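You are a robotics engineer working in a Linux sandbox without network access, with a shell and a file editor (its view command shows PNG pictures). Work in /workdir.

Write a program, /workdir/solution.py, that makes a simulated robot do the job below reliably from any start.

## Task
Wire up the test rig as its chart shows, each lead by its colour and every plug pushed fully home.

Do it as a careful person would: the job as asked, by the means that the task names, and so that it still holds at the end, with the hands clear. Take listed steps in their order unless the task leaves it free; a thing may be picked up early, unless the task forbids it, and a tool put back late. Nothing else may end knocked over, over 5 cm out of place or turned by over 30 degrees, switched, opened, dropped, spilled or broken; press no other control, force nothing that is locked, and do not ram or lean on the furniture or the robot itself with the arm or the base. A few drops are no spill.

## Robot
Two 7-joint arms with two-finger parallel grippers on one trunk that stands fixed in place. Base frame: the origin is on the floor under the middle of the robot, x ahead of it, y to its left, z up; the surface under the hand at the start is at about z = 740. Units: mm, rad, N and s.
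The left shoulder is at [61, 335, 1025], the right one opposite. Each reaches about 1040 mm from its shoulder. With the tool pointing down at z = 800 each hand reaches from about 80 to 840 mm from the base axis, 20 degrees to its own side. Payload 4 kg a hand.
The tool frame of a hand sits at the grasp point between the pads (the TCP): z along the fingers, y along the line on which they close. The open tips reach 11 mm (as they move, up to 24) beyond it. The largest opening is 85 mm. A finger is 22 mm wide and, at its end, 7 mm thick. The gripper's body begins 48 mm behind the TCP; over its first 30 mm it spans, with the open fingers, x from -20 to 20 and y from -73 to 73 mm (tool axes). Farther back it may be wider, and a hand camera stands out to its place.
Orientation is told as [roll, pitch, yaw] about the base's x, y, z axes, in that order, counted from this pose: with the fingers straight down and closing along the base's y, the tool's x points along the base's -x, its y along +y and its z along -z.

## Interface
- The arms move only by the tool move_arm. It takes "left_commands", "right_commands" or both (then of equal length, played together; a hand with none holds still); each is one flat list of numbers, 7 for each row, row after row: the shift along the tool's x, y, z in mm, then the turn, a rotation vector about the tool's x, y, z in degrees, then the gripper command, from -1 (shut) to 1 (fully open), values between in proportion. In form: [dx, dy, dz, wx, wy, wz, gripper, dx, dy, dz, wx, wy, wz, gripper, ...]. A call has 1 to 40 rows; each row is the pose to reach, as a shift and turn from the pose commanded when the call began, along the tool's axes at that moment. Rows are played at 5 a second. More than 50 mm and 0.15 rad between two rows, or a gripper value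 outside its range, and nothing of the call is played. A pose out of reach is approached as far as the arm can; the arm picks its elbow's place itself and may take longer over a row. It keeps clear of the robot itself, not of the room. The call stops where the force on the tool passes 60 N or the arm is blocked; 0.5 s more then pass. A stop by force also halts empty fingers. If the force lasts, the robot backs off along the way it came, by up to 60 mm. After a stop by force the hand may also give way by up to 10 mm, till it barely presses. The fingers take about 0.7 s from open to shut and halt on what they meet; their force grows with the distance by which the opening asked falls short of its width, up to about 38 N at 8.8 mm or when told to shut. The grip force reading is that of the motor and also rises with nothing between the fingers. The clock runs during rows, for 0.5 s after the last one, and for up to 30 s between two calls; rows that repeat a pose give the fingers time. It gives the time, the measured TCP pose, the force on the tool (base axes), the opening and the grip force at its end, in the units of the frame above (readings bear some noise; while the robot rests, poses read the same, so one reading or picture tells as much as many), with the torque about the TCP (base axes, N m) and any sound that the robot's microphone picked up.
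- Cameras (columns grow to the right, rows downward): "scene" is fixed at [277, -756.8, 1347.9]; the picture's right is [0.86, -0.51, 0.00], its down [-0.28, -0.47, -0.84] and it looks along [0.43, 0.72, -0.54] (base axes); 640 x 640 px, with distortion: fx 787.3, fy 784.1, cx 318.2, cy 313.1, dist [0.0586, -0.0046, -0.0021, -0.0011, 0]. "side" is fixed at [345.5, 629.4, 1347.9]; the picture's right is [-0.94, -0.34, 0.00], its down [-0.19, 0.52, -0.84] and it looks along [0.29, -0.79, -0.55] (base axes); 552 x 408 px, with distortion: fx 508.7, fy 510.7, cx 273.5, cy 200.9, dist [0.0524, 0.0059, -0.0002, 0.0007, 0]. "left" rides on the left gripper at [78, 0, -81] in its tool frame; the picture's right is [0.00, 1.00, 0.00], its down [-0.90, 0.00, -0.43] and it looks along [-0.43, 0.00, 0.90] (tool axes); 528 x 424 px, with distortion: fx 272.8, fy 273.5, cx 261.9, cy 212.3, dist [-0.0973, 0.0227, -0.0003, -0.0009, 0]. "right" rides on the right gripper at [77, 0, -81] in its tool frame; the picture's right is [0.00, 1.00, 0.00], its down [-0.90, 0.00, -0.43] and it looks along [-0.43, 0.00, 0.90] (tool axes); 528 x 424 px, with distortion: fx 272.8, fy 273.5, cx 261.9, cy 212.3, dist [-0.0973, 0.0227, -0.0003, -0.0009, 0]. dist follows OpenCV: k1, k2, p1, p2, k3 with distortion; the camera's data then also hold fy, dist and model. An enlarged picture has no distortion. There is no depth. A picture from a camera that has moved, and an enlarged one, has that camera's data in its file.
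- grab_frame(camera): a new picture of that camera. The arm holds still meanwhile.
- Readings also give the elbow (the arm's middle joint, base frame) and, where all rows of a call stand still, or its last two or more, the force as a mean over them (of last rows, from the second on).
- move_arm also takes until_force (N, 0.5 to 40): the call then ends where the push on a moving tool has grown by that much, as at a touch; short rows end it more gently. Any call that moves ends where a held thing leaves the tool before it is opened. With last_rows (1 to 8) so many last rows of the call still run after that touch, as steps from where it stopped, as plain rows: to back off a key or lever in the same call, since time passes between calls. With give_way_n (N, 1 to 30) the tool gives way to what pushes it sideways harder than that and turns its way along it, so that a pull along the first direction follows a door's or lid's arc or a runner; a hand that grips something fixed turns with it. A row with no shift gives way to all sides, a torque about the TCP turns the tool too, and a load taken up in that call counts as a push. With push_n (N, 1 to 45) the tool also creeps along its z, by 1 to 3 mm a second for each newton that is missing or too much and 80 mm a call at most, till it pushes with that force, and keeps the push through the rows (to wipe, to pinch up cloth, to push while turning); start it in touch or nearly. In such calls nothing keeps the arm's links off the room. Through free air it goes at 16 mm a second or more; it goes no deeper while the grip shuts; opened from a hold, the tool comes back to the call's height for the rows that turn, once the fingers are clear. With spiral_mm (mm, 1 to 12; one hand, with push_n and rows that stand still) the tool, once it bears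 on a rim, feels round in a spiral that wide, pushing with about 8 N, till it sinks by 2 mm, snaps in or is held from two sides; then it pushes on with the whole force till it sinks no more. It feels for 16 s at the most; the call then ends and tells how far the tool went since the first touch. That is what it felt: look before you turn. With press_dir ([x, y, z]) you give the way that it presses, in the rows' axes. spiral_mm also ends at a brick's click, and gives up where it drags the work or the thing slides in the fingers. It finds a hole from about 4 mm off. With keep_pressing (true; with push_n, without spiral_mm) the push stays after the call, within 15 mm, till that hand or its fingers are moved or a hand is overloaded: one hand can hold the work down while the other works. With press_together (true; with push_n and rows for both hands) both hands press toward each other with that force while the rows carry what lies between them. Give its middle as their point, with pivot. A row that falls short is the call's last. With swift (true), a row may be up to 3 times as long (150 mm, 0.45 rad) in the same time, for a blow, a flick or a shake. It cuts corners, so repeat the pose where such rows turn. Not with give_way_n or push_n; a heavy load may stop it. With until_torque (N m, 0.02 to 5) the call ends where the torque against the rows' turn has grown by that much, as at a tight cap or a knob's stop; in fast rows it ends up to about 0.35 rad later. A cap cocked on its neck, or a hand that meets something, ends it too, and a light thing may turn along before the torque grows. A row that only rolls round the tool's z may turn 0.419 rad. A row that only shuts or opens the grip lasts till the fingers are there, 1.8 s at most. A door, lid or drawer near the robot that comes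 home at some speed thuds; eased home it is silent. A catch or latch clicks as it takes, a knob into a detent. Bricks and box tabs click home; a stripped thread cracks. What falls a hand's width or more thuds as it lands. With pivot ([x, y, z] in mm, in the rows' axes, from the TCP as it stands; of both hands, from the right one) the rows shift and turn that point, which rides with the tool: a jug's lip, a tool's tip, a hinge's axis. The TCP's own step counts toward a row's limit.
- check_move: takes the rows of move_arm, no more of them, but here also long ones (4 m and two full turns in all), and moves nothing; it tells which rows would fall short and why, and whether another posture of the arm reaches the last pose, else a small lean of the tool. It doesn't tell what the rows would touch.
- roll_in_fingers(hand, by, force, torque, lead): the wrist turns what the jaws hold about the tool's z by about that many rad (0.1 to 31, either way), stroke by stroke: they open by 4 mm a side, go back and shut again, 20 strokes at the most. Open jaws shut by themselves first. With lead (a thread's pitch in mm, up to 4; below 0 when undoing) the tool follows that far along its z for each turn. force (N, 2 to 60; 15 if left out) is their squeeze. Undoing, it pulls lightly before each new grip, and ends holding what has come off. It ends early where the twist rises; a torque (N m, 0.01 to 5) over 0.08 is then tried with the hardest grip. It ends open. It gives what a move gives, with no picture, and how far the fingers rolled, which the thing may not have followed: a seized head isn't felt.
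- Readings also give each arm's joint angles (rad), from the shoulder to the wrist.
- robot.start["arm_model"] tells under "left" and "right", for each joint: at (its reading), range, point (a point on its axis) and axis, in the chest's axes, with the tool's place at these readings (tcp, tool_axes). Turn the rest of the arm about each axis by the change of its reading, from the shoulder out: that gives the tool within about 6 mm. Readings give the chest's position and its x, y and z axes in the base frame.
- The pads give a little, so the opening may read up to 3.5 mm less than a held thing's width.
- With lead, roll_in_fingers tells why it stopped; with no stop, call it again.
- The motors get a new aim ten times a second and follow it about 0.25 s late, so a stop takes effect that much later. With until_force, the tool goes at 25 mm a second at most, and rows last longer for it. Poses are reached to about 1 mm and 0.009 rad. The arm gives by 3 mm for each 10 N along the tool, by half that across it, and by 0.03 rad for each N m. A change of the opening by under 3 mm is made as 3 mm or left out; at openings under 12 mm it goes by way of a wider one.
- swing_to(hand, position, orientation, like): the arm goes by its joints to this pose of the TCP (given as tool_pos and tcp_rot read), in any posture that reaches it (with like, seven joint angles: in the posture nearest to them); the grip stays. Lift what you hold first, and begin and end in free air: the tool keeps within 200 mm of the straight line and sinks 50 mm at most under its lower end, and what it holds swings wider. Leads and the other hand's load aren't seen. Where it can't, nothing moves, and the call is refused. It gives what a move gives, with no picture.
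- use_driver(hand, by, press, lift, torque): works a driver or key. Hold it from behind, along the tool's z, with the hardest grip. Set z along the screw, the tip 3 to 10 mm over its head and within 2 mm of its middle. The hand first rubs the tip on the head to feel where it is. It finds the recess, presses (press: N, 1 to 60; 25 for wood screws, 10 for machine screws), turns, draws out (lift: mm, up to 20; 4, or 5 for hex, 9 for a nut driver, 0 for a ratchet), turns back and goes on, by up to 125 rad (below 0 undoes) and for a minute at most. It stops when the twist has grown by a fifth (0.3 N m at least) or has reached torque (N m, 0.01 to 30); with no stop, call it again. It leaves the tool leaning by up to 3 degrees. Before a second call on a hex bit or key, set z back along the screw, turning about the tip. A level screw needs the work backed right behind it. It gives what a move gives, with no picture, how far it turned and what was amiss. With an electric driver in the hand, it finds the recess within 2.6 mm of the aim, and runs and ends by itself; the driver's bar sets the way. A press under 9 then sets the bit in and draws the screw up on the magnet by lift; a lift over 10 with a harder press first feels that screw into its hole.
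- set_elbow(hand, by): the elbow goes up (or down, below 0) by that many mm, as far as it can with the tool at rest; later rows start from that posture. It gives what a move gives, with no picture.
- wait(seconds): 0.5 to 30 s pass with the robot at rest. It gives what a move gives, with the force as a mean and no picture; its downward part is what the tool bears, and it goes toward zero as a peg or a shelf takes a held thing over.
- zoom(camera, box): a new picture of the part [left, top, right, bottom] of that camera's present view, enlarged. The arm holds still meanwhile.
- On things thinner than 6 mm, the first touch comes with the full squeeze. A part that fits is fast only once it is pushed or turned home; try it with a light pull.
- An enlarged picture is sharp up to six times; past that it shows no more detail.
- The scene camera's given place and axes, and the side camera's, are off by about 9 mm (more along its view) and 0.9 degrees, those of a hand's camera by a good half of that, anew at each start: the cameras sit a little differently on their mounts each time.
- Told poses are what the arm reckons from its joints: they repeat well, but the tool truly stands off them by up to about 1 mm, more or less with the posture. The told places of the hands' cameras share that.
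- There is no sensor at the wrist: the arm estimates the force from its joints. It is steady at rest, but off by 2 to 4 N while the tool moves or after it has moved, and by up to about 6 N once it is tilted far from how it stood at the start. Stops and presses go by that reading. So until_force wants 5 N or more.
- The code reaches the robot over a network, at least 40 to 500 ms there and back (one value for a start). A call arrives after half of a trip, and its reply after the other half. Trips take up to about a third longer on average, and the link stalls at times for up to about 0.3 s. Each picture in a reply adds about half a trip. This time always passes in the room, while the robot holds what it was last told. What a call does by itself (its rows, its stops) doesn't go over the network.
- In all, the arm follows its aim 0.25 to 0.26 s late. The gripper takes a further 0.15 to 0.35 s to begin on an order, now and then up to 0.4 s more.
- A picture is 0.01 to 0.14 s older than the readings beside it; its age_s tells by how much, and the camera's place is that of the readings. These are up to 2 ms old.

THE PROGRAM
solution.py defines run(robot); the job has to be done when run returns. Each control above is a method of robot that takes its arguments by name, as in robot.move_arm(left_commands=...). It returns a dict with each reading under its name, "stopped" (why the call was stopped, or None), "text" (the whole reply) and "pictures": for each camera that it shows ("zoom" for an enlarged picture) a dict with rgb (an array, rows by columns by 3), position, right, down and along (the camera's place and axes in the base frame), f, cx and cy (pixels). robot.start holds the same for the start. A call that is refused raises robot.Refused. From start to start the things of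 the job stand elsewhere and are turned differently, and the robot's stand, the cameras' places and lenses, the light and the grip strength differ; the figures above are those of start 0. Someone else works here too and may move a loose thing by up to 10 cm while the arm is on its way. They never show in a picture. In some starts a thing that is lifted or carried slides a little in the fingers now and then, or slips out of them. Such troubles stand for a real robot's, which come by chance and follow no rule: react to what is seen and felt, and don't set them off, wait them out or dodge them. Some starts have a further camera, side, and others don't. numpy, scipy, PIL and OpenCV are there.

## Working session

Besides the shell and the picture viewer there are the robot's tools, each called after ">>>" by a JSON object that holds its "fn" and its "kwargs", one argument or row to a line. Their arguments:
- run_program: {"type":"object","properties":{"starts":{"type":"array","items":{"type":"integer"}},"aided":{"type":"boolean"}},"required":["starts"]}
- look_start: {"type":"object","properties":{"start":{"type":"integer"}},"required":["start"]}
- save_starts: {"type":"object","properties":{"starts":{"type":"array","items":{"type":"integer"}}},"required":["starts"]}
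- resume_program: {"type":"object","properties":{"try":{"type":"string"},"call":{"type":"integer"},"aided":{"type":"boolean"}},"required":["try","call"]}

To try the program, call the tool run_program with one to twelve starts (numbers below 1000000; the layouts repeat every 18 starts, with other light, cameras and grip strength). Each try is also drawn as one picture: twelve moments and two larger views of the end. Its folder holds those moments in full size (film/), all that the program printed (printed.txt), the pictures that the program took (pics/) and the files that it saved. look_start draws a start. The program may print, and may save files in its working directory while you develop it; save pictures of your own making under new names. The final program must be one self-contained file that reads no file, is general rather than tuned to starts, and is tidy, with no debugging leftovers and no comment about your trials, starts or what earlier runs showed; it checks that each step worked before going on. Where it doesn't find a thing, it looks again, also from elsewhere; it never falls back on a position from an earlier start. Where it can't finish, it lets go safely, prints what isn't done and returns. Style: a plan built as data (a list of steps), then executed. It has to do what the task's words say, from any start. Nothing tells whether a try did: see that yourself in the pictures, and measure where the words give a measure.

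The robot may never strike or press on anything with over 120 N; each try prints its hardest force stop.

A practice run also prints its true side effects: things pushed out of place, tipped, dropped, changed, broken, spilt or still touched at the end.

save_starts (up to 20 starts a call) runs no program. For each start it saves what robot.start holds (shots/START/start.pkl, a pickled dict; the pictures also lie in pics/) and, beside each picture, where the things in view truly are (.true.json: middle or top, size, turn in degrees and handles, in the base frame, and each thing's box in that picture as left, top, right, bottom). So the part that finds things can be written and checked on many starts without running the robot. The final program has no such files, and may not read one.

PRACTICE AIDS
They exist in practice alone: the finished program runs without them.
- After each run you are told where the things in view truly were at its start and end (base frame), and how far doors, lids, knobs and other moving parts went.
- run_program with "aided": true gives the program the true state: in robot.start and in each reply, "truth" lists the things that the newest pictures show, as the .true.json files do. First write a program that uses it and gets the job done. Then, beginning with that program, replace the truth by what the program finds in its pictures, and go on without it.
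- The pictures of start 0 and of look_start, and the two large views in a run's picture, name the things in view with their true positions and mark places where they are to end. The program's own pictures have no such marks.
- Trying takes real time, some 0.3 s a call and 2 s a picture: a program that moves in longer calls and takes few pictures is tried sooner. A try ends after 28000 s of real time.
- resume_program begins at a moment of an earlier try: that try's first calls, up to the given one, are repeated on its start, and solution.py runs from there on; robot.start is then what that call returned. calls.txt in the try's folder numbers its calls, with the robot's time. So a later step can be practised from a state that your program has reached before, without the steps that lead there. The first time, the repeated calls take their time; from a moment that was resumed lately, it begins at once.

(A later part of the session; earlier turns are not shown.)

View /workdir/tmp/m.png

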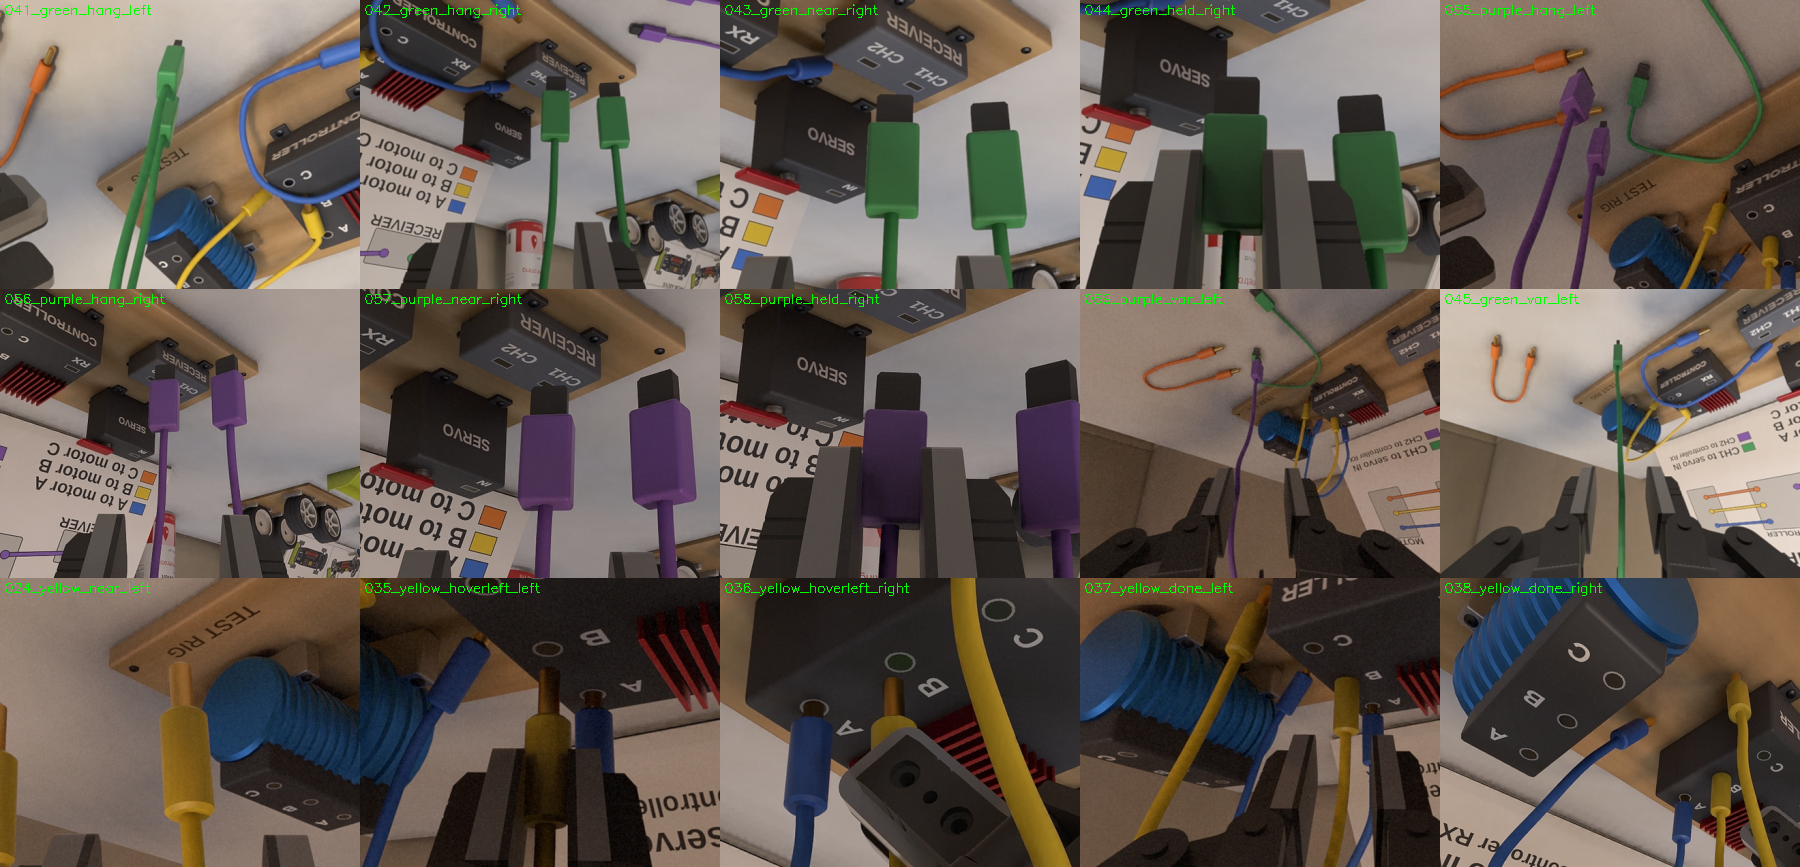

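```bash
cd /workdir; ls; wc -l src/*; cat src/a_base.py
```

```text
dev
pics
runs
shots
solution.py
src
start0
tmp
  372 src/a_base.py
  114 src/b_rig.py
   61 src/c_chart.py
  119 src/d_lead.py
    9 src/y_dbg.py
   35 src/z_hull.py
  119 src/z_mech.py
   26 src/z_survey.py
  855 total
"""Wire up the test rig as its chart shows, with two hands and their cameras.

Units are mm, N and degrees. A pose is a 4 x 4 matrix in the base frame.
"""
import cv2
import numpy as np
from scipy.ndimage import gaussian_filter1d
from scipy.optimize import least_squares
from scipy.sparse import coo_matrix
from scipy.sparse.csgraph import dijkstra
from scipy.spatial import cKDTree
from scipy.spatial.transform import Rotation

# --------------------------------------------------------------------------
# What the robot and the parts are like
# --------------------------------------------------------------------------

HANDS = ("left", "right")
OTHER = {"left": "right", "right": "left"}
SIDE = {"left": 1.0, "right": -1.0}
TABLE_Z = 740.0
UP = np.array([0.0, 0.0, 1.0])

PAD_CORNER = np.array([11.0, 0.0, 24.0])  # tool frame, on the camera's side
POSTURE = (-0.3, 0.55, -1.0, 1.4, 0.45, 1.45, 2.48)  # joint angles: elbow out, fingers down
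LENS = np.array([77.5, 0.0, -81.0])  # tool frame
LENS_AXES = np.array([[0, 1, 0], [-0.902, 0, -0.431], [-0.431, 0, 0.902]])
LENS_F, LENS_CENTRE, LENS_SIZE = 273.0, np.array([262.0, 212.0]), np.array([528, 424])

# Balls (x, y, z, radius) that cover a hand with its fingers nearly shut.
HAND_BALLS = np.array(
    [(0, side * y, z, radius) for side in (1, -1) for y, z, radius in
     ((8, 13, 15), (12, -8, 16), (24, -30, 22), (37, -52, 22), (47, -72, 22), (22, -90, 25))]
    + [(0, 0, -65, 25), (0, 0, -125, 42), (0, 0, -165, 42), (0, 0, -210, 42), (0, 0, -260, 48), (0, 0, -310, 55),
       (78, 0, -98, 22), (52, 0, -115, 15), (62, 28, -158, 26), (62, -28, -158, 26), (-42, 0, -107, 28)], float)
SHOULDER, WRIST = np.array([61.0, 335.0, 1025.0]), np.array([0.0, 0.0, -310.0])

# The rig's frame lies in the controller's socket B: x to the rear, y to the left.
SOCKETS = {
    "motor A": (28.1, -89.3, 29.8),
    "motor B": (0.1, -89.3, 29.8),
    "motor C": (-27.9, -89.3, 29.8),
    "controller A": (28.0, 0.0, 0.0),
    "controller B": (0.0, 0.0, 0.0),
    "controller C": (-28.0, 0.0, 0.0),
    "controller RX": (-22.1, 54.3, 0.0),
    "receiver CH2": (-35.2, 121.6, -15.9),
    "receiver CH1": (-35.2, 151.7, -15.9),
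    "servo IN": (40.0, 167.7, 14.2),
}
SLOTS = ("controller RX", "receiver CH2", "receiver CH1", "servo IN")
RIG_HEIGHT = 49.2  # of the rig's frame over the table
BOARD_Z = -39.0
BOARD_X, BOARD_Y = (-80.0, 70.0), (-135.0, 195.0)

# Hue, its spread, and the saturation from which a pixel counts.
COLOURS = {
    "blue": (224.0, 14.0, 0.38),
    "yellow": (47.0, 7.0, 0.52),
    "orange": (20.0, 6.5, 0.56),
    "green": (140.0, 26.0, 0.32),
    "purple": (266.0, 17.0, 0.32),
}
WOOD = (32.0, 7.0, 0.36)
BRASS = (40.0, 12.0, 0.45)


class Trouble(Exception):
    """A step did not do what it should."""


# --------------------------------------------------------------------------
# Geometry
# --------------------------------------------------------------------------

def pose(rotation=None, position=(0, 0, 0)):
    result = np.eye(4)
    if rotation is not None:
        result[:3, :3] = rotation
    result[:3, 3] = position
    return result


def turn(axis, degrees):
    return Rotation.from_euler(axis, degrees, degrees=True).as_matrix()


def spin(vector):
    return Rotation.from_rotvec(vector).as_matrix()


def spin_of(rotation):
    return Rotation.from_matrix(rotation).as_rotvec()


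def carry(frame, points):
    """Points given in a frame, told in the frame's parent."""
    return np.asarray(points, float) @ frame[:3, :3].T + frame[:3, 3]


def inverse(frame):
    return pose(frame[:3, :3].T, -frame[:3, :3].T @ frame[:3, 3])


def shifted(frame, shift):
    return pose(frame[:3, :3], frame[:3, 3] + shift)


def backed(tool, distance):
    return shifted(tool, -distance * tool[:3, 2])


def between(first, second, share):
    step = spin_of(first[:3, :3].T @ second[:3, :3])
    return pose(first[:3, :3] @ spin(share * step), first[:3, 3] + share * (second[:3, 3] - first[:3, 3]))


def unit(vector):
    return vector / np.linalg.norm(vector, axis=-1, keepdims=True)


def heading(vector):
    return np.degrees(np.arctan2(vector[1], vector[0]))


def wrap(angle, period=360.0):
    return (angle + period / 2) % period - period / 2


def grid(*axes):
    return np.stack(np.meshgrid(*axes, indexing="ij"), -1).astype(float)


def aim(yaw, lean=0.0, roll=0.0):
    """Fingers down and turned by yaw; the wrist leans to the camera's side and rolls to the right."""
    return turn("z", yaw) @ turn("x", roll) @ turn("y", -lean) @ np.diag([-1.0, 1.0, -1.0])


def tool_at(rotation, point, offset=PAD_CORNER):
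    """The tool pose that brings a point of the tool to a point of the room."""
    return pose(rotation, np.asarray(point, float) - rotation @ offset)


def tool_seeing(rotation, point, distance, angle=10.0):
    """The tool pose whose camera has a point that far off, clear of the fingers."""
    sight = np.array([-np.sin(np.radians(angle)), 0.0, np.cos(np.radians(angle))])
    return tool_at(rotation, point, LENS + distance * sight)


def hands_gap(first, second):
    """The room between two hands at these tool poses."""
    centres = carry(first, HAND_BALLS[:, :3])[:, None] - carry(second, HAND_BALLS[:, :3])
    return (np.linalg.norm(centres, axis=-1) - HAND_BALLS[:, 3, None] - HAND_BALLS[:, 3]).min()


def stretch(hand, tool):
    """How far the wrist is from the shoulder."""
    return np.linalg.norm(carry(tool, WRIST) - SHOULDER * [1, SIDE[hand], 1])


# --------------------------------------------------------------------------
# Pictures
# --------------------------------------------------------------------------

class Camera:
    """What has been learnt of a hand's camera: its seat and its white."""

    def __init__(self):
        self.seat = np.eye(4)
        self.white = None

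    def learn_white(self, rgb):
        pixels = rgb.reshape(-1, 3).astype(np.float32)
        top, low = pixels.max(1), pixels.min(1)
        pale = (top > np.percentile(top, 55)) & (low > 0.62 * top)
        self.white = np.median(pixels[pale if pale.any() else top > 0], axis=0)


class View:
    """A picture with its geometry, and the tools as they stood."""

    def __init__(self, picture, hand, camera, tools, widths):
        self.hand, self.camera, self.tools, self.widths = hand, camera, tools, widths
        self.rgb = picture["rgb"]
        self.size = np.array(self.rgb.shape[1::-1])
        self.told = pose(np.array([picture[k] for k in ("right", "down", "along")]).T, picture["position"])
        self.focal = np.array([picture["f"], picture.get("fy", picture["f"])], float)
        self.centre = np.array([picture["cx"], picture["cy"]], float)
        self.dist = np.array(picture.get("dist", np.zeros(5)), float)
        self.cache = {}

    @property
    def frame(self):
        return self.told @ self.camera.seat

    @property
    def eye(self):
        return self.frame[:3, 3]

    def project(self, points, seat=None):
        frame = self.frame if seat is None else self.told @ seat
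        local = (np.asarray(points, float) - frame[:3, 3]) @ frame[:3, :3]
        flat = local[..., :2] / np.maximum(local[..., 2:], 1e-3)
        if self.dist.any():
            square = np.minimum((flat ** 2).sum(-1, keepdims=True), 2.5)
            flat = flat * (1 + self.dist[0] * square + self.dist[1] * square ** 2)
        return self.centre + self.focal * flat

    def scale(self, point):
        """Pixels for a millimetre at a point."""
        return self.focal[0] / max((point - self.eye) @ self.frame[:3, 2], 1.0)

    def holds(self, pixels, margin=0):
        return ((pixels >= margin) & (pixels <= self.size - 1 - margin)).all(-1)

    def hsv(self):
        if "hsv" not in self.cache:
            smooth = cv2.GaussianBlur(self.rgb.astype(np.float32), (0, 0), 1.0 if self.focal[0] > 600 else 0.6)
            self.cache["hsv"] = cv2.cvtColor((smooth + 1) / self.camera.white, cv2.COLOR_RGB2HSV)
        return self.cache["hsv"]

    def likeness(self, colour):
        """For each pixel, from 0 to 1, how well it fits a colour."""
        if colour not in self.cache:
            hue, spread, least = colour
            h, s, v = cv2.split(self.hsv())
            near = np.exp(-0.5 * (wrap(h - hue) / spread / 1.25) ** 4)
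            self.cache[colour] = (near * ramp(s, least, 0.1) * ramp(v, 0.07, 0.04)).astype(np.float32)
        return self.cache[colour]

    def read(self, image, points):
        """The values that an image of this view has at points of the room."""
        return sample(image, self.project(points))


def ramp(values, middle, half):
    return np.clip((values - middle + half) / (2 * half), 0.0, 1.0)


def sample(image, pixels):
    """Bilinear values at pixels of any shape; zero outside the image."""
    flat = np.clip(pixels.reshape(-1, 2), -9, 9999).astype(np.float32)
    count = len(flat)
    flat = np.vstack([flat, np.zeros((-count % 1024, 2), np.float32)]).reshape(-1, 1024, 2)
    values = cv2.remap(image, flat, None, cv2.INTER_LINEAR, borderMode=cv2.BORDER_CONSTANT)
    return values.reshape(-1)[:count].reshape(pixels.shape[:-1])


def disc(radius):
    size = 2 * int(round(radius)) + 1
    return cv2.getStructuringElement(cv2.MORPH_ELLIPSE, (size, size))


# --------------------------------------------------------------------------
# The arms
# --------------------------------------------------------------------------

class Arms:
    """Moves both hands by poses, and keeps their latest readings."""

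    def __init__(self, robot):
        self.robot = robot
        self.readings = dict(robot.start)
        self.cameras = {hand: Camera() for hand in HANDS}
        self.commanded = {hand: self.tool(hand) for hand in HANDS}
        self.opening = {hand: min(85.0, self.width(hand)) for hand in HANDS}
        self.heard = ""

    def tool(self, hand):
        angles = Rotation.from_euler("xyz", self.readings[hand + "_tcp_rot"]).as_matrix()
        return pose(angles @ aim(0), self.readings[hand + "_tool_pos"])

    def width(self, hand):
        return float(self.readings[hand + "_grip_width"])

    def force(self, hand):
        return np.array(self.readings[hand + "_ft_force"], float)

    def note(self, reply):
        self.readings.update(reply)
        self.heard += " ".join(line for line in reply.get("text", "").splitlines() if "heard" in line)
        return reply

    def rows(self, hand, poses):
        back, numbers = inverse(self.commanded[hand]), []
        for target in poses:
            step = back @ target
            numbers += [*step[:3, 3], *np.degrees(spin_of(step[:3, :3])), self.opening[hand] / 42.5 - 1]
        return [float(number) for number in numbers]

    def play(self, tracks, **options):
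        """One call: a list of poses for each hand. Returns why it stopped."""
        commands = {hand + "_commands": self.rows(hand, track) for hand, track in tracks.items()}
        reply = self.note(self.robot.move_arm(**commands, **options))
        for hand, track in tracks.items():
            self.commanded[hand] = self.tool(hand) if reply["stopped"] else track[-1]
        return reply["stopped"]

    def tracks(self, waypoints, step, swing):
        hands = [hand for hand in HANDS if any(hand in waypoint for waypoint in waypoints)]
        now = {hand: self.commanded[hand] for hand in hands}
        tracks = {hand: [] for hand in hands}
        for waypoint in waypoints:
            goal = {**now, **waypoint}
            gaps = [inverse(now[hand]) @ goal[hand] for hand in hands]
            need = max(max(np.linalg.norm(gap[:3, 3]) / step,
                           np.linalg.norm(spin_of(gap[:3, :3])) / swing) for gap in gaps)
            count = max(1, int(np.ceil(need)))
            for hand in hands:
                tracks[hand] += [between(now[hand], goal[hand], (k + 1) / count) for k in range(count)]
            now = goal
        return tracks

    def move(self, *waypoints, step=40.0, swing=0.13, rest=0, **options):
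        """Go through waypoints, each a dict of poses by hand, in free air."""
        tracks = self.tracks(waypoints, step, swing)
        tracks = {hand: track + track[-1:] * rest for hand, track in tracks.items()}
        for first in range(0, len(next(iter(tracks.values()))), 40):
            stopped = self.play({hand: track[first:first + 40] for hand, track in tracks.items()}, **options)
            short = [hand for hand in tracks if self.lag(hand) > 5.0]
            if short and not stopped:
                self.play({hand: [self.commanded[hand]] * 2 for hand in short})
                short = [hand for hand in tracks if self.lag(hand) > 5.0]
            if stopped or short:
                self.commanded.update({hand: self.tool(hand) for hand in short})
                raise Trouble(stopped or "the %s hand fell short of its aim" % short[0])

    def reaches(self, hand, *poses):
        reply = self.robot.check_move(**{hand + "_commands": self.rows(hand, poses)})
        return "would fall short" not in reply["text"]

    def swing(self, hand, target):
        """Go to a pose by the joints, into the posture that the work is done in."""
        angles = Rotation.from_matrix(target[:3, :3] @ aim(0).T).as_euler("xyz")
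        self.note(self.robot.swing_to(hand=hand, position=target[:3, 3].tolist(), orientation=angles.tolist(),
                                      like=list(POSTURE)))
        self.commanded[hand] = self.tool(hand)

    def in_posture(self, hand):
        return (np.abs(np.array(self.readings[hand + "_joint angles"]) - POSTURE) < 1.6).all()

    def lag(self, hand):
        gap = inverse(self.commanded[hand]) @ self.tool(hand)
        return max(np.linalg.norm(gap[:3, 3]), 100 * np.linalg.norm(spin_of(gap[:3, :3])))

    def grip(self, hand, opening):
        self.opening[hand] = opening
        self.play({hand: [self.commanded[hand]] * 3})
        return self.width(hand)

    def view(self, hand, picture):
        camera = self.cameras[hand]
        if camera.white is None:
            camera.learn_white(picture["rgb"])
        return View(picture, hand, camera, {h: self.tool(h) for h in HANDS}, {h: self.width(h) for h in HANDS})

    def look(self, hand):
        return self.view(hand, self.note(self.robot.grab_frame(camera=hand))["pictures"][hand])

    def zoom(self, hand, points, margin):
        """An enlarged picture that holds these points with a margin in mm."""
        lens = self.tool(hand) @ pose(LENS_AXES.T, LENS) @ self.cameras[hand].seat
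        local = carry(inverse(lens), np.atleast_2d(points))
        depth = np.maximum(local[:, 2:], 30.0)
        pixels, pad = LENS_CENTRE + LENS_F * local[:, :2] / depth, LENS_F * margin / depth
        low, high = (pixels - pad).min(0), (pixels + pad).max(0)
        half = LENS_SIZE / 2 * np.clip(((high - low) / LENS_SIZE).max(), 1 / 6, 1.0)
        middle = np.clip((low + high) / 2, half, LENS_SIZE - half)
        box = [int(round(value)) for value in (*(middle - half), *(middle + half))]
        return self.view(hand, self.note(self.robot.zoom(camera=hand, box=box))["pictures"]["zoom"])
```

```bash
cd /workdir; cat src/b_rig.py src/c_chart.py src/d_lead.py
```

```text
# --------------------------------------------------------------------------
# Finding the rig
# --------------------------------------------------------------------------

RING_PITCH = 0.2  # mm for a pixel of a socket's plan view


def find_board(views):
    """A rough pose of the rig from its wooden board, or None."""
    pitch = 2.0
    plane = grid(np.arange(300, 1000, pitch), np.arange(-480, 480, pitch), [TABLE_Z + RIG_HEIGHT + BOARD_Z])[:, :, 0]
    wood = np.max([view.read(view.likeness(WOOD), plane) for view in views], axis=0) > 0.5
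    wood = cv2.morphologyEx(wood.astype(np.uint8), cv2.MORPH_OPEN, disc(2))
    count, labels = cv2.connectedComponents(cv2.morphologyEx(wood, cv2.MORPH_CLOSE, disc(5)))
    size = np.array([np.ptp(BOARD_X), np.ptp(BOARD_Y)])
    found = []
    for label in range(1, count):
        points = plane[labels == label][:, :2]
        if len(points) * pitch ** 2 < 0.2 * size.prod():
            continue
        middle, sides, angle = cv2.minAreaRect(points.astype(np.float32))
        if sides[0] > sides[1]:
            sides, angle = sides[::-1], angle + 90
        found.append((np.abs(sides - size).max(), middle, wrap(angle, 180)))
    if not found or min(found)[0] > 45:
        return None
    _, middle, yaw = min(found)
    board = pose(turn("z", yaw), [*middle, TABLE_Z + RIG_HEIGHT])
    return board @ pose(None, [-np.mean(BOARD_X), -np.mean(BOARD_Y), 0])


def ring_template(slot):
    x, y = np.moveaxis(grid(*[np.arange(-32, 33) * RING_PITCH] * 2), -1, 0)
    outside = np.maximum(np.abs(x) - 2.3, np.abs(y) - 5.0) if slot else np.hypot(x, y) - 3.4
    template = np.exp(-0.5 * (outside / 0.4) ** 2) - 0.25 * (outside < 0)
    return template[10:-10].astype(np.float32) if slot else template[6:-6, 6:-6].astype(np.float32)


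def ring_match(view, rig, name, reach):
    """How well a socket's light rim fits, for each shift within reach."""
    template = ring_template(name in SLOTS)
    spans = [(np.arange(n + 2 * round(reach / RING_PITCH)) - (n - 1) / 2) * RING_PITCH - reach for n in template.shape]
    plane = carry(rig, grid(*spans, [0])[:, :, 0] + SOCKETS[name])
    patch = view.read(np.sqrt(view.hsv()[..., 2]), plane)
    return cv2.matchTemplate(patch, template, cv2.TM_CCOEFF_NORMED)


def peak(scores):
    """The place of the greatest score, in fractions of a cell."""
    cell = np.array(np.unravel_index(scores.argmax(), scores.shape))
    weights = np.maximum(scores - 0.9 * scores.max(), 0)
    cells = grid(*[np.arange(n) for n in scores.shape])
    weights = weights * (np.linalg.norm(cells - cell, axis=-1) < 6)
    return (cells * weights[..., None]).sum((0, 1)) / weights.sum() if weights.any() else cell


def find_rings(view, rig, reach, names=SOCKETS, least=0.55):
    """The pixels of the sockets' middles, by name."""
    names = [name for name in names if view.holds(view.project(carry(rig, SOCKETS[name])), 12)]
    matches = {name: ring_match(view, rig, name, reach) for name in names}
    if not matches:
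        return {}
    slack = disc(2.0 / RING_PITCH)
    together = sum(cv2.dilate(np.maximum(match, 0) ** 2, slack) for match in matches.values())
    shift = np.array(np.unravel_index(cv2.blur(together, (9, 9)).argmax(), together.shape))
    near = np.linalg.norm(grid(*[np.arange(n) for n in together.shape]) - shift, axis=-1) < 4.0 / RING_PITCH
    rings = {}
    for name, match in matches.items():
        if (match * near).max() > least:
            offset = peak(match * near) * RING_PITCH - reach
            rings[name] = view.project(carry(rig, np.add(SOCKETS[name], [*offset, 0])))
    return rings


def adjust(views, sightings, rig):
    """Fit the rig's pose and both cameras' seats to the sockets seen.

    Returns the rig, the seats and each sighting's miss in mm.
    """
    def unpack(x):
        seats = {hand: pose(spin(x[6 * k + 3:6 * k + 6] / 100), x[6 * k:6 * k + 3]) for k, hand in enumerate(HANDS)}
        return rig @ pose(turn("z", x[15]), x[12:15]), seats

    def misses(x):
        moved, seats = unpack(x)
        parts = []
        for view, rings in zip(views, sightings):
            if rings:
                points = carry(moved, [SOCKETS[name] for name in rings])
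                parts.append((view.project(points, seats[view.hand]) - list(rings.values())) / view.scale(points[0]))
        return np.vstack(parts)

    spread = np.array([5, 5, 5, 0.8, 0.8, 0.8] * 2 + [50, 50, 5, 20])
    x = np.zeros(16)
    for tolerance in (3.0, 0.3):
        x = least_squares(lambda x: np.r_[misses(x).ravel() / tolerance, x / spread], x, loss="soft_l1").x
    return (*unpack(x), np.linalg.norm(misses(x), axis=1))


def fit_rig(views, rig):
    """The rig's exact pose. Sets the cameras' seats on the way."""
    for reach in (16.0, 6.0, 3.0):
        sightings = [find_rings(view, rig, reach) for view in views]
        for hand in HANDS:
            if sum(len(rings) >= 3 for view, rings in zip(views, sightings) if view.hand == hand) < 2:
                raise Trouble("the %s camera sees too few sockets" % hand)
        rig, seats, misses = adjust(views, sightings, rig)
        for view in views:
            view.camera.seat = seats[view.hand]
    if np.median(misses) > 0.6 or len(misses) < 4 * len(views):
        raise Trouble("the sockets seen do not fit the rig")
    return rig


# --------------------------------------------------------------------------
# Reading the chart
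# --------------------------------------------------------------------------

# Places on the chart's face: to the left from its middle, and up from its foot.
CHART_DOTS = {
    "motor A": (-131, 210), "motor B": (-131, 178), "motor C": (-131, 146),
    "controller A": (-29, 210), "controller B": (-29, 178), "controller C": (-29, 146),
    "controller RX": (34, 153), "receiver CH2": (111, 139), "receiver CH1": (145, 139),
    "servo IN": (162, 224),
}
CHART_KEYS = [(180, 66), (181, 45), (181, 24), (-14, 66), (-14, 45)]
CHART_CORNERS = [(-210, 0), (210, 0), (210, 300), (-210, 300)]
CHART_SLOPE = np.radians(62)


def on_chart(places):
    """Places of the face in the chart's frame, which lies mid-way along its foot."""
    left, up = np.moveaxis(np.array(places, float), -1, 0)
    return np.stack([up * np.cos(CHART_SLOPE), left, up * np.sin(CHART_SLOPE)], -1)


def ink(view):
    """Small coloured marks, without the broad coloured areas."""
    colourful = np.minimum(view.hsv()[..., 1], 0.6) * ramp(view.hsv()[..., 2], 0.3, 0.1)
    size = view.focal[0] / 400
    return cv2.GaussianBlur(cv2.morphologyEx(colourful, cv2.MORPH_TOPHAT, disc(14 * size)), (0, 0), 2 * size)


def find_chart(views, rig):
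    marks = on_chart(list(CHART_DOTS.values()) + CHART_KEYS)
    inks = [ink(view) for view in views]
    middle, yaw = carry(rig, [180, 20, -RIG_HEIGHT]), heading(rig[:3, 0])
    for reach, step, swing, notch in ((240, 5, 30, 2), (10, 1, 3, 0.5)):
        feet = middle + grid(np.arange(-reach / 2, reach / 2 + 1, step), np.arange(-reach, reach + 1, step), [0])
        feet, trials = feet.reshape(-1, 3), []
        for angle in yaw + np.arange(-swing, swing + notch, notch):
            points = feet[:, None] + marks @ turn("z", angle).T
            scores = np.sqrt(sum(view.read(image, points) for view, image in zip(views, inks))).sum(1)
            trials.append((scores.max(), angle, scores.argmax()))
        _, yaw, best = max(trials)
        middle = feet[best]
    return pose(turn("z", yaw), middle)


def read_chart(views, chart):
    """The two sockets of each colour, by the colours of the chart's dots."""
    wiring = {colour: [] for colour in COLOURS}
    patch = grid(*[np.arange(-4, 5)] * 2).reshape(-1, 2)
    for name, place in CHART_DOTS.items():
        points = carry(chart, on_chart(patch + place))
        votes = {colour: sum(view.read(view.likeness((hue, 1.3 * spread, 0.25)), points).mean() for view in views)
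                 for colour, (hue, spread, _) in COLOURS.items()}
        if max(votes.values()) < 0.25:
            raise Trouble("the chart's dot for %s can't be made out" % name)
        wiring[max(votes, key=votes.get)].append(name)
    if any(len(ends) != 2 or (ends[0] in SLOTS) != (ends[1] in SLOTS) for ends in wiring.values()):
        raise Trouble("the chart's colours do not pair up")
    return wiring


# --------------------------------------------------------------------------
# Finding a lead that lies on the table
# --------------------------------------------------------------------------

LEAD_LENGTH = 268.0  # of its coloured part
CORD_Z = TABLE_Z + 2.0


def box(xs, ys, zs):
    return grid(xs, ys, zs).reshape(-1, 3)


HOUSINGS = {
    "motor": box((-58, 52), (-120, -59), (BOARD_Z, 31)),
    "controller": box((-42, 42), (-14, 68), (BOARD_Z, 7)),
    "receiver": box((-66, -22), (104, 169), (BOARD_Z, -15)),
    "servo": box((22, 54), (110, 182), (BOARD_Z, 22)),
}


def blank(image, view, points):
    """Clear an image where a convex thing stands in the view."""
    if ((points - view.eye) @ view.frame[:3, 2]).min() > 20:
        cv2.fillConvexPoly(image, cv2.convexHull(np.clip(view.project(points), -9999, 9999).astype(np.int32)), 0)


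def cord_likeness(view, colour):
    """Likeness to a colour that also takes in cords which blur has made pale."""
    if ("cord", colour) not in view.cache:
        if "against" not in view.cache:
            ground = cv2.medianBlur(view.rgb, 2 * int(view.focal[0] / 22) + 1).astype(np.float32) + 1
            smooth = cv2.GaussianBlur(view.rgb.astype(np.float32), (0, 0), 0.8) + 1
            tint = cv2.cvtColor(ground / view.camera.white, cv2.COLOR_RGB2HSV)
            pale = (tint[..., 1] < 0.25) & (tint[..., 2] > 0.35)
            view.cache["against"] = cv2.split(cv2.cvtColor(smooth / ground, cv2.COLOR_RGB2HSV)), pale
        (h, s, v), pale = view.cache["against"]
        hue, spread, least = COLOURS[colour]
        faint = (np.abs(wrap(h - hue)) < 1.4 * spread) * ramp(s, 0.5 * least, 0.07) * (v > 0.4) * pale
        view.cache["cord", colour] = np.maximum(faint, view.likeness(COLOURS[colour])).astype(np.float32)
    return view.cache["cord", colour].copy()


def longest_path(mask, strength):
    """The cells along the middle of a thin shape, from end to end."""
    cells = np.argwhere(mask)
    pairs = cKDTree(cells).query_pairs(1.5, output_type="ndarray")
    steps = np.linalg.norm(cells[pairs[:, 0]] - cells[pairs[:, 1]], axis=1)
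    toll = 1 / (0.15 + strength[mask][pairs].mean(1)) ** 2
    plain, weighted = (coo_matrix((costs, pairs.T), (len(cells),) * 2).tocsr() for costs in (steps, steps * toll))
    first = dijkstra(plain, False, 0).argmax()
    path = [dijkstra(plain, False, first).argmax()]
    before = dijkstra(weighted, False, first, return_predecessors=True)[1]
    while path[-1] != first:
        path.append(before[path[-1]])
    return cells[path]


def evenly(line):
    """A line with a point at every millimetre."""
    run = np.r_[0, np.cumsum(np.linalg.norm(np.diff(line, axis=0), axis=1))]
    return np.stack([np.interp(np.arange(0, run[-1] + 1e-6), run, column) for column in line.T], 1)


class TableMap:
    """The leads' colours as seen from above, a cell for each millimetre."""

    def __init__(self, views, rig, chart, middle, reach, height=CORD_Z):
        self.views, self.rig, self.chart = views, rig, chart
        spans = [np.arange(-half, half) + centre for centre, half in zip(middle, reach)]
        self.plane = grid(*spans, [height])[:, :, 0]
        self.pixels = [view.project(self.plane) for view in views]

    def colour(self, colour):
        layers = []
        for view, pixels in zip(self.views, self.pixels):
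            image = cord_likeness(view, colour)
            blank(image, view, carry(self.chart, on_chart(CHART_CORNERS)))
            if colour in ("blue", "purple"):
                blank(image, view, carry(self.rig, HOUSINGS["receiver"]))
            if colour == "blue":
                blank(image, view, carry(self.rig, HOUSINGS["motor"]))
            layers.append(sample(image, pixels))
        return np.max(layers, axis=0)

    def hints(self, colour):
        """Places where plugs and cord of this colour gather, the likeliest first."""
        strength = self.colour(colour)
        strength = np.maximum(strength - cv2.dilate(cv2.morphologyEx(strength, cv2.MORPH_OPEN, disc(9)), disc(5)), 0)
        strength = cv2.morphologyEx(strength, cv2.MORPH_OPEN, disc(1)) ** 2
        mass, places = cv2.blur(strength, (120, 120)) * 120 ** 2, []
        while mass.max() > 60 and len(places) < 3:
            cell = np.unravel_index(mass.argmax(), mass.shape)
            near = np.linalg.norm(self.plane - self.plane[cell], axis=-1)
            weights = strength * (near < 90)
            places.append((self.plane * weights[..., None]).sum((0, 1)) / weights.sum())
            mass[near < 150] = 0
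        return places

    def trace(self, colour):
        """The line of the thin shape of this colour that is most like a lead, or None."""
        strength = self.colour(colour)
        seen = (strength > 0.5).astype(np.uint8)
        count, labels, stats, _ = cv2.connectedComponentsWithStats(seen)
        seen = seen * (stats[labels, cv2.CC_STAT_AREA] >= 14).astype(np.uint8)
        count, labels, stats, _ = cv2.connectedComponentsWithStats(cv2.dilate(seen, disc(6)))
        strength, lines = cv2.GaussianBlur(strength, (0, 0), 2.0), []
        for label in 1 + np.argsort(-stats[1:, cv2.CC_STAT_AREA])[:6]:
            shape = labels == label
            line = evenly(gaussian_filter1d(self.plane[tuple(longest_path(shape, strength).T)], 3, 0, mode="nearest"))
            if len(line) > 50 and 1.0 < seen[shape].sum() / len(line) < 11.0:
                lines.append(line[6:-6])
        return min(lines, key=lambda line: abs(len(line) - LEAD_LENGTH), default=None)

    def others(self, colour):
        """Points of the other leads."""
        seen = np.max([self.colour(other) for other in COLOURS if other != colour], axis=0) > 0.5
        return self.plane[cv2.morphologyEx(seen.astype(np.uint8), cv2.MORPH_OPEN, np.ones((2, 2))) > 0][::3]
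```

```bash
cd /workdir; cat src/y_dbg.py src/z_mech.py; cat dev/load.py dev/mp.py dev/build.sh
```

```text
import pickle
np.set_printoptions(precision=1, suppress=True, linewidth=200)
def keep(name, v, extra=None):
    pickle.dump(dict(extra=extra, pic=dict(rgb=v.rgb, right=v.told[:3,0], down=v.told[:3,1], along=v.told[:3,2], position=v.told[:3,3], f=v.focal[0], fy=v.focal[1], cx=v.centre[0], cy=v.centre[1], dist=v.dist), hand=v.hand, tools=v.tools, widths=v.widths, white=v.camera.white, seat=v.camera.seat), open(name + '.pkl', 'wb'))
    return v
def tplugs(a, colour):
    return [(np.array(t['centre']), t['yaw'], t['tilt']) for t in a.readings.get('truth', []) if t['name'] == colour + ' plug']
def notes(a):
    return [l[:200] for l in a.readings['text'].split('\n') if not l.startswith(('left_', 'right_', 'chest', 'time')) and 'joints allow' not in l]
LEAN = 40
def run(robot):
    a = Arms(robot); N = [0]
    def snap(tag, h, pts, margin, colour, **kw):
        v = a.zoom(h, pts, margin); N[0] += 1
        return keep('%03d_%s_%s_%s' % (N[0], colour, tag, h), v, dict(truth=tplugs(a, colour), colour=colour, rig=rig, **kw))
    def go(tag, *w, **kw):
        try: a.move(*w, **kw)
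        except Trouble as e: print('  TROUBLE', tag, e, notes(a), {h: round(a.lag(h), 1) for h in HANDS}, [(h, w[-1][h][:3, 3] - a.tool(h)[:3, 3]) for h in w[-1]])
    home = {h: pose(aim(0, 5), [520, SIDE[h] * 190, 1040]) for h in HANDS}
    for h in HANDS:
        if not a.in_posture(h): a.swing(h, shifted(home[h], [-60, SIDE[h] * 60, 0])); print('swung', h, a.readings[h + '_joint angles'], a.readings['time_s'])
    go('home', home, step=45, rest=1)
    views = [keep('w_' + h, a.look(h)) for h in HANDS]
    truth = a.readings['truth']
    rig = find_board(views); yaw = heading(rig[:3, 0])
    group = {'right': list(SOCKETS)[:7], 'left': list(SOCKETS)[3:]}
    spot = {'right': [0, -95, 10], 'left': [0, 165, 0]}
    vs = []
    for k, (turns, lean, far) in enumerate((((30, 25), 8, 250), ((-25, -30), 8, 250), ((-35, 35), 38, 230), ((0, 0), 38, 250))):
        go('survey', {h: tool_seeing(aim(yaw + t, lean), carry(rig, spot[h]), far) for h, t in zip(HANDS, turns)}, step=45, rest=1)
        for h in HANDS: vs.append(keep('s%d_%s' % (k, h), a.zoom(h, carry(rig, [SOCKETS[n] for n in group[h]]), 22)))
    rig = fit_rig(vs, rig)
    go('chart', {h: pose(aim(0, 46), carry(rig, [-80, 20 + SIDE[h] * 140, 240])) for h in HANDS}, step=45, rest=1)
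    cs = [keep('c_' + h, a.look(h)) for h in HANDS]
    chart = find_chart(cs, rig); wiring = read_chart(cs, chart)
    tm = TableMap(views + cs, rig, chart, (640, -30), (340, 520))
    hub = np.array([max(470, rig[0, 3] - 170), rig[1, 3] + 20, 890])
    def grip_pose(plug, yaw, flat):
        return tool_at(aim(yaw, LEAN), plug + turn('z', yaw) @ [-2, 0, 6.5 if flat else 8])
    def press(h):
        start = a.tool(h); F0 = a.force(h)[2]; c0 = a.commanded[h]; a.heard = ''
        for i in range(16):
            now, cmd = a.tool(h), a.commanded[h]
            e = start[:3, 3] - now[:3, 3]; e[2] = -3.0
            t = pose(start[:3, :3] @ now[:3, :3].T @ cmd[:3, :3], cmd[:3, 3] + e)
            a.play({h: [t]})
            print('     ', a.tool(h)[:3, 3] - start[:3, 3], a.force(h), a.heard)
            if a.heard or a.force(h)[2] - F0 > 30: break
        a.play({h: [pose(c0[:3, :3], [*c0[:2, 3], a.tool(h)[2, 3]])] * 2})
    for colour in ('blue', 'yellow', 'green', 'purple'):
        flat = colour in ('green', 'purple')
        hint = tm.hints(colour)[0]; H = 'left' if hint[1] > hub[1] else 'right'; T = OTHER[H]
        yaws = {h: -SIDE[h] * (45 if not flat else 45) for h in HANDS}
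        wait = tool_at(aim(yaws[T], LEAN), hub + turn('z', yaws[T]) @ [-120, 0, 80])
        go('look', {H: tool_seeing(aim(0, 10 if hint[0] < 750 else 22), hint + [0, SIDE[H] * 30, 0], 250), T: wait}, step=45, rest=1)
        v = snap('lead', H, hint + [0, SIDE[H] * 30, 0], 130, colour)
        line = TableMap([v], rig, chart, hint[:2], (200, 200)).trace(colour); i = len(line) // 2
        axis = unit(line[i - 50] - line[i - 100] + line[i + 50] - line[i + 100]); d = line @ axis
        apex = line[d > d.max() - 4].mean(0); apex += axis * (d.max() - apex @ axis); apex[2] = TABLE_Z
        y = wrap(heading(axis) + 90, 180); R = aim(y, 30)
        down = tool_at(R, apex + turn('z', y) @ [-3, 0, 0])
        print(colour, 'len', len(line), apex, y, a.readings['time_s'])
        a.opening[H] = 24; a.opening[T] = 26
        go('hover', {H: shifted(down, [0, 0, 60])}, rest=1)
        snap('apex', H, apex, 60, colour)
        go('down', {H: shifted(down, [0, 0, 5])}, step=20, rest=1)
        a.play(a.tracks([{H: shifted(down, [0, 0, -5])}], 1, .1), until_force=5)
        a.commanded[H] = shifted(a.commanded[H], [0, 0, 0])
        print('  touch', carry(a.tool(H), PAD_CORNER), 'w', a.grip(H, 0))
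        yh = yaws[H]
        Rh = spin(turn('z', yh) @ [np.radians(-SIDE[H] * 15), 0, 0]) @ aim(yh, 30)
        top = tool_at(Rh, hub + turn('z', yh) @ [-18, 0, 124])
        guess = hub
        go('lift', {H: shifted(a.commanded[H], [*(-axis[:2] * 60), 100])}, {H: shifted(a.commanded[H], [*(-axis[:2] * 100), 230])}, step=25)
        go('hub', {H: top, T: backed(grip_pose(hub, yaws[T], flat), 70)}, rest=4)
        for h in (H, T): snap('hang', h, hub + [0, 0, 15], 55, colour)
        ps = tplugs(a, colour); print('  hang', ps, hub, a.readings['time_s'])
        p = max(ps, key=lambda p: p[0] @ turn('z', yh)[:, 0])[0] - [0, 0, 5.5]
        g = grip_pose(p, yaws[T], flat)
        go('near', {T: backed(g, 40)}, rest=1)
        snap('near', T, p + [0, 0, 5], 30, colour)
        go('take', {T: g}, step=12, rest=1)
        print('  w', a.grip(T, 0)); snap('held', T, p + [0, 0, 5], 24, colour); print('  held', tplugs(a, colour))
        a.grip(H, 26)
        go('off', {H: backed(a.commanded[H], 40)}, {H: shifted(a.commanded[H], turn('z', yh) @ [-130, 0, 20])}, step=25)
        if flat:
            base = shifted(a.commanded[T], [0, 0, 110])
            go('up', {T: base, H: tool_seeing(aim(yh, LEAN), hub + [0, 0, -40], 220, 15)}, rest=5)
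            c = carry(base, PAD_CORNER)
            for dl, dr in ((0, 0), (0, 25), (0, -25), (-20, 0), (-40, 0), (0, 0), (15, 0), (0, 0)):
                go('var', {T: tool_at(turn('z', yaws[T]) @ turn('x', dr) @ aim(0, LEAN + dl), c)}, rest=6)
                snap('var', H, hub + [0, 0, 0], 110, colour)
                print('  var', dl, dr, [(turn('z', -yaws[T]) @ (p[0] - c), round(wrap(p[1] - yaws[T])), p[2]) for p in tplugs(a, colour)])
            go('drop', {T: tool_at(aim(yaws[T], LEAN), [hub[0] - 60, hub[1] + (150 if colour == 'green' else -150), 800])}); a.grip(T, 40)
            go('home', {T: shifted(a.commanded[T], [0, 0, 150])}, home)
            continue
        guess = p + turn('z', yh) @ [-45, 0, -60]
        go('view2', {H: backed(grip_pose(guess, yh, flat), 70)}, rest=2)
        for h in (H, T): snap('hang2', h, guess + [0, 0, 10], 55, colour)
        ps = tplugs(a, colour); print('  hang2', ps, guess)
        p = min(ps, key=lambda p: p[0][2])[0] - [0, 0, 5.5]
        g = grip_pose(p, yh, flat)
        go('near', {H: backed(g, 40)}, rest=1)
        snap('near2', H, p + [0, 0, 5], 30, colour)
        go('take', {H: g}, step=12, rest=1)
        print('  w', a.grip(H, 0))
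        show = {h: grip_pose(hub + [0, SIDE[h] * 50, 0], yaws[h], flat) for h in HANDS}
        go('show', show, step=20, rest=2)
        for h in HANDS:
            for k in HANDS: snap('show' + k, h, hub + [0, SIDE[k] * 50, 5], 24, colour)
        ps = sorted(tplugs(a, colour), key=lambda p: -p[0][1]); print('  show', ps, a.readings['time_s'])
        inhand = {h: carry(inverse(a.tool(h)), p[0] - [0, 0, 5.5]) for h, p in zip(HANDS, ps)}
        ends = sorted(wiring[colour], key=lambda n: -SOCKETS[n][1]); S = {h: carry(rig, SOCKETS[n]) for h, n in zip(HANDS, ends)}
        at = lambda h, y, p: tool_at(aim(y, LEAN), p, inhand[h])
        go('over', {'right': at('right', 25, S['right'] + [0, 0, 70]), 'left': at('left', -45, S['right'] + [-30, 140, 70])}, {'right': at('right', 25, S['right'] + [0, 0, 18])}, step=30, rest=2)
        for h in ('right', 'left'):
            if h == 'left':
                go('over2', {'left': at('left', -25, S['left'] + [0, 0, 60]), 'right': tool_seeing(aim(50, 35), S['left'], 230, 15)}, {'left': at('left', -25, S['left'] + [0, 0, 18])}, rest=2, step=30)
            for k in HANDS: snap('hover' + h, k, S[h] + [0, 0, 18], 32, colour, socket=ends[HANDS.index(h)])
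            p = min(tplugs(a, colour), key=lambda p: np.linalg.norm(p[0] - S[h])); print('  hover', h, p[0] - S[h], p[1:])
            go('low', {h: shifted(a.commanded[h], [*(S[h] - p[0])[:2], -3.5])}, rest=1)
            press(h)
            a.grip(h, 18)
            go('back', {h: backed(a.commanded[h], 35)}, step=15)
            if h == 'right': go('back2', {h: shifted(a.commanded[h], [-70, -70, 30])})
        for k in HANDS: snap('done', k, [S['left'], S['right']], 40, colour)
        print('  end', tplugs(a, colour), S, a.readings['time_s'])
        go('away', {h: shifted(a.commanded[h], [-90, SIDE[h] * 40, 100]) for h in HANDS})
import sys,pickle,glob,os; sys.path.insert(0,'/workdir/src')
import numpy as np
np.set_printoptions(precision=2,suppress=True,linewidth=200)
for f in sorted(glob.glob('/workdir/src/[a-x]_*.py')): exec(compile(open(f).read(),f,'exec'))
def load(f,cams=None):
    d=pickle.load(open(f,'rb'))
    c=Camera(); c.white=d['white']; c.seat=d['seat']
    if cams is not None: c=cams.setdefault(d['hand'],c)
    v=View(d['pic'],d['hand'],c,d['tools'],d['widths']); v.extra=d.get('extra'); return v
import sys,pickle,cv2,numpy as np,os
cols=int(sys.argv[1]); sz=int(sys.argv[2]); ims=[]
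for f in sys.argv[3:]:
    im=pickle.load(open(f,'rb'))['pic']['rgb'][:,:,::-1] if f.endswith('pkl') else cv2.imread(f)
    im=cv2.resize(im,(sz,int(sz*424/528)),interpolation=cv2.INTER_AREA); im=(255*(im/255.)**.8).astype(np.uint8)
    cv2.putText(im,os.path.basename(f)[:-4],(4,14),0,0.45,(0,255,0),1); ims.append(im)
while len(ims)%cols: ims.append(ims[0]*0)
cv2.imwrite('/workdir/tmp/m.png',np.vstack([np.hstack(ims[i:i+cols]) for i in range(0,len(ims),cols)]))
#!/bin/sh
cd /workdir/src; cat [a-x]_*.py "$@" > ../solution.py
```

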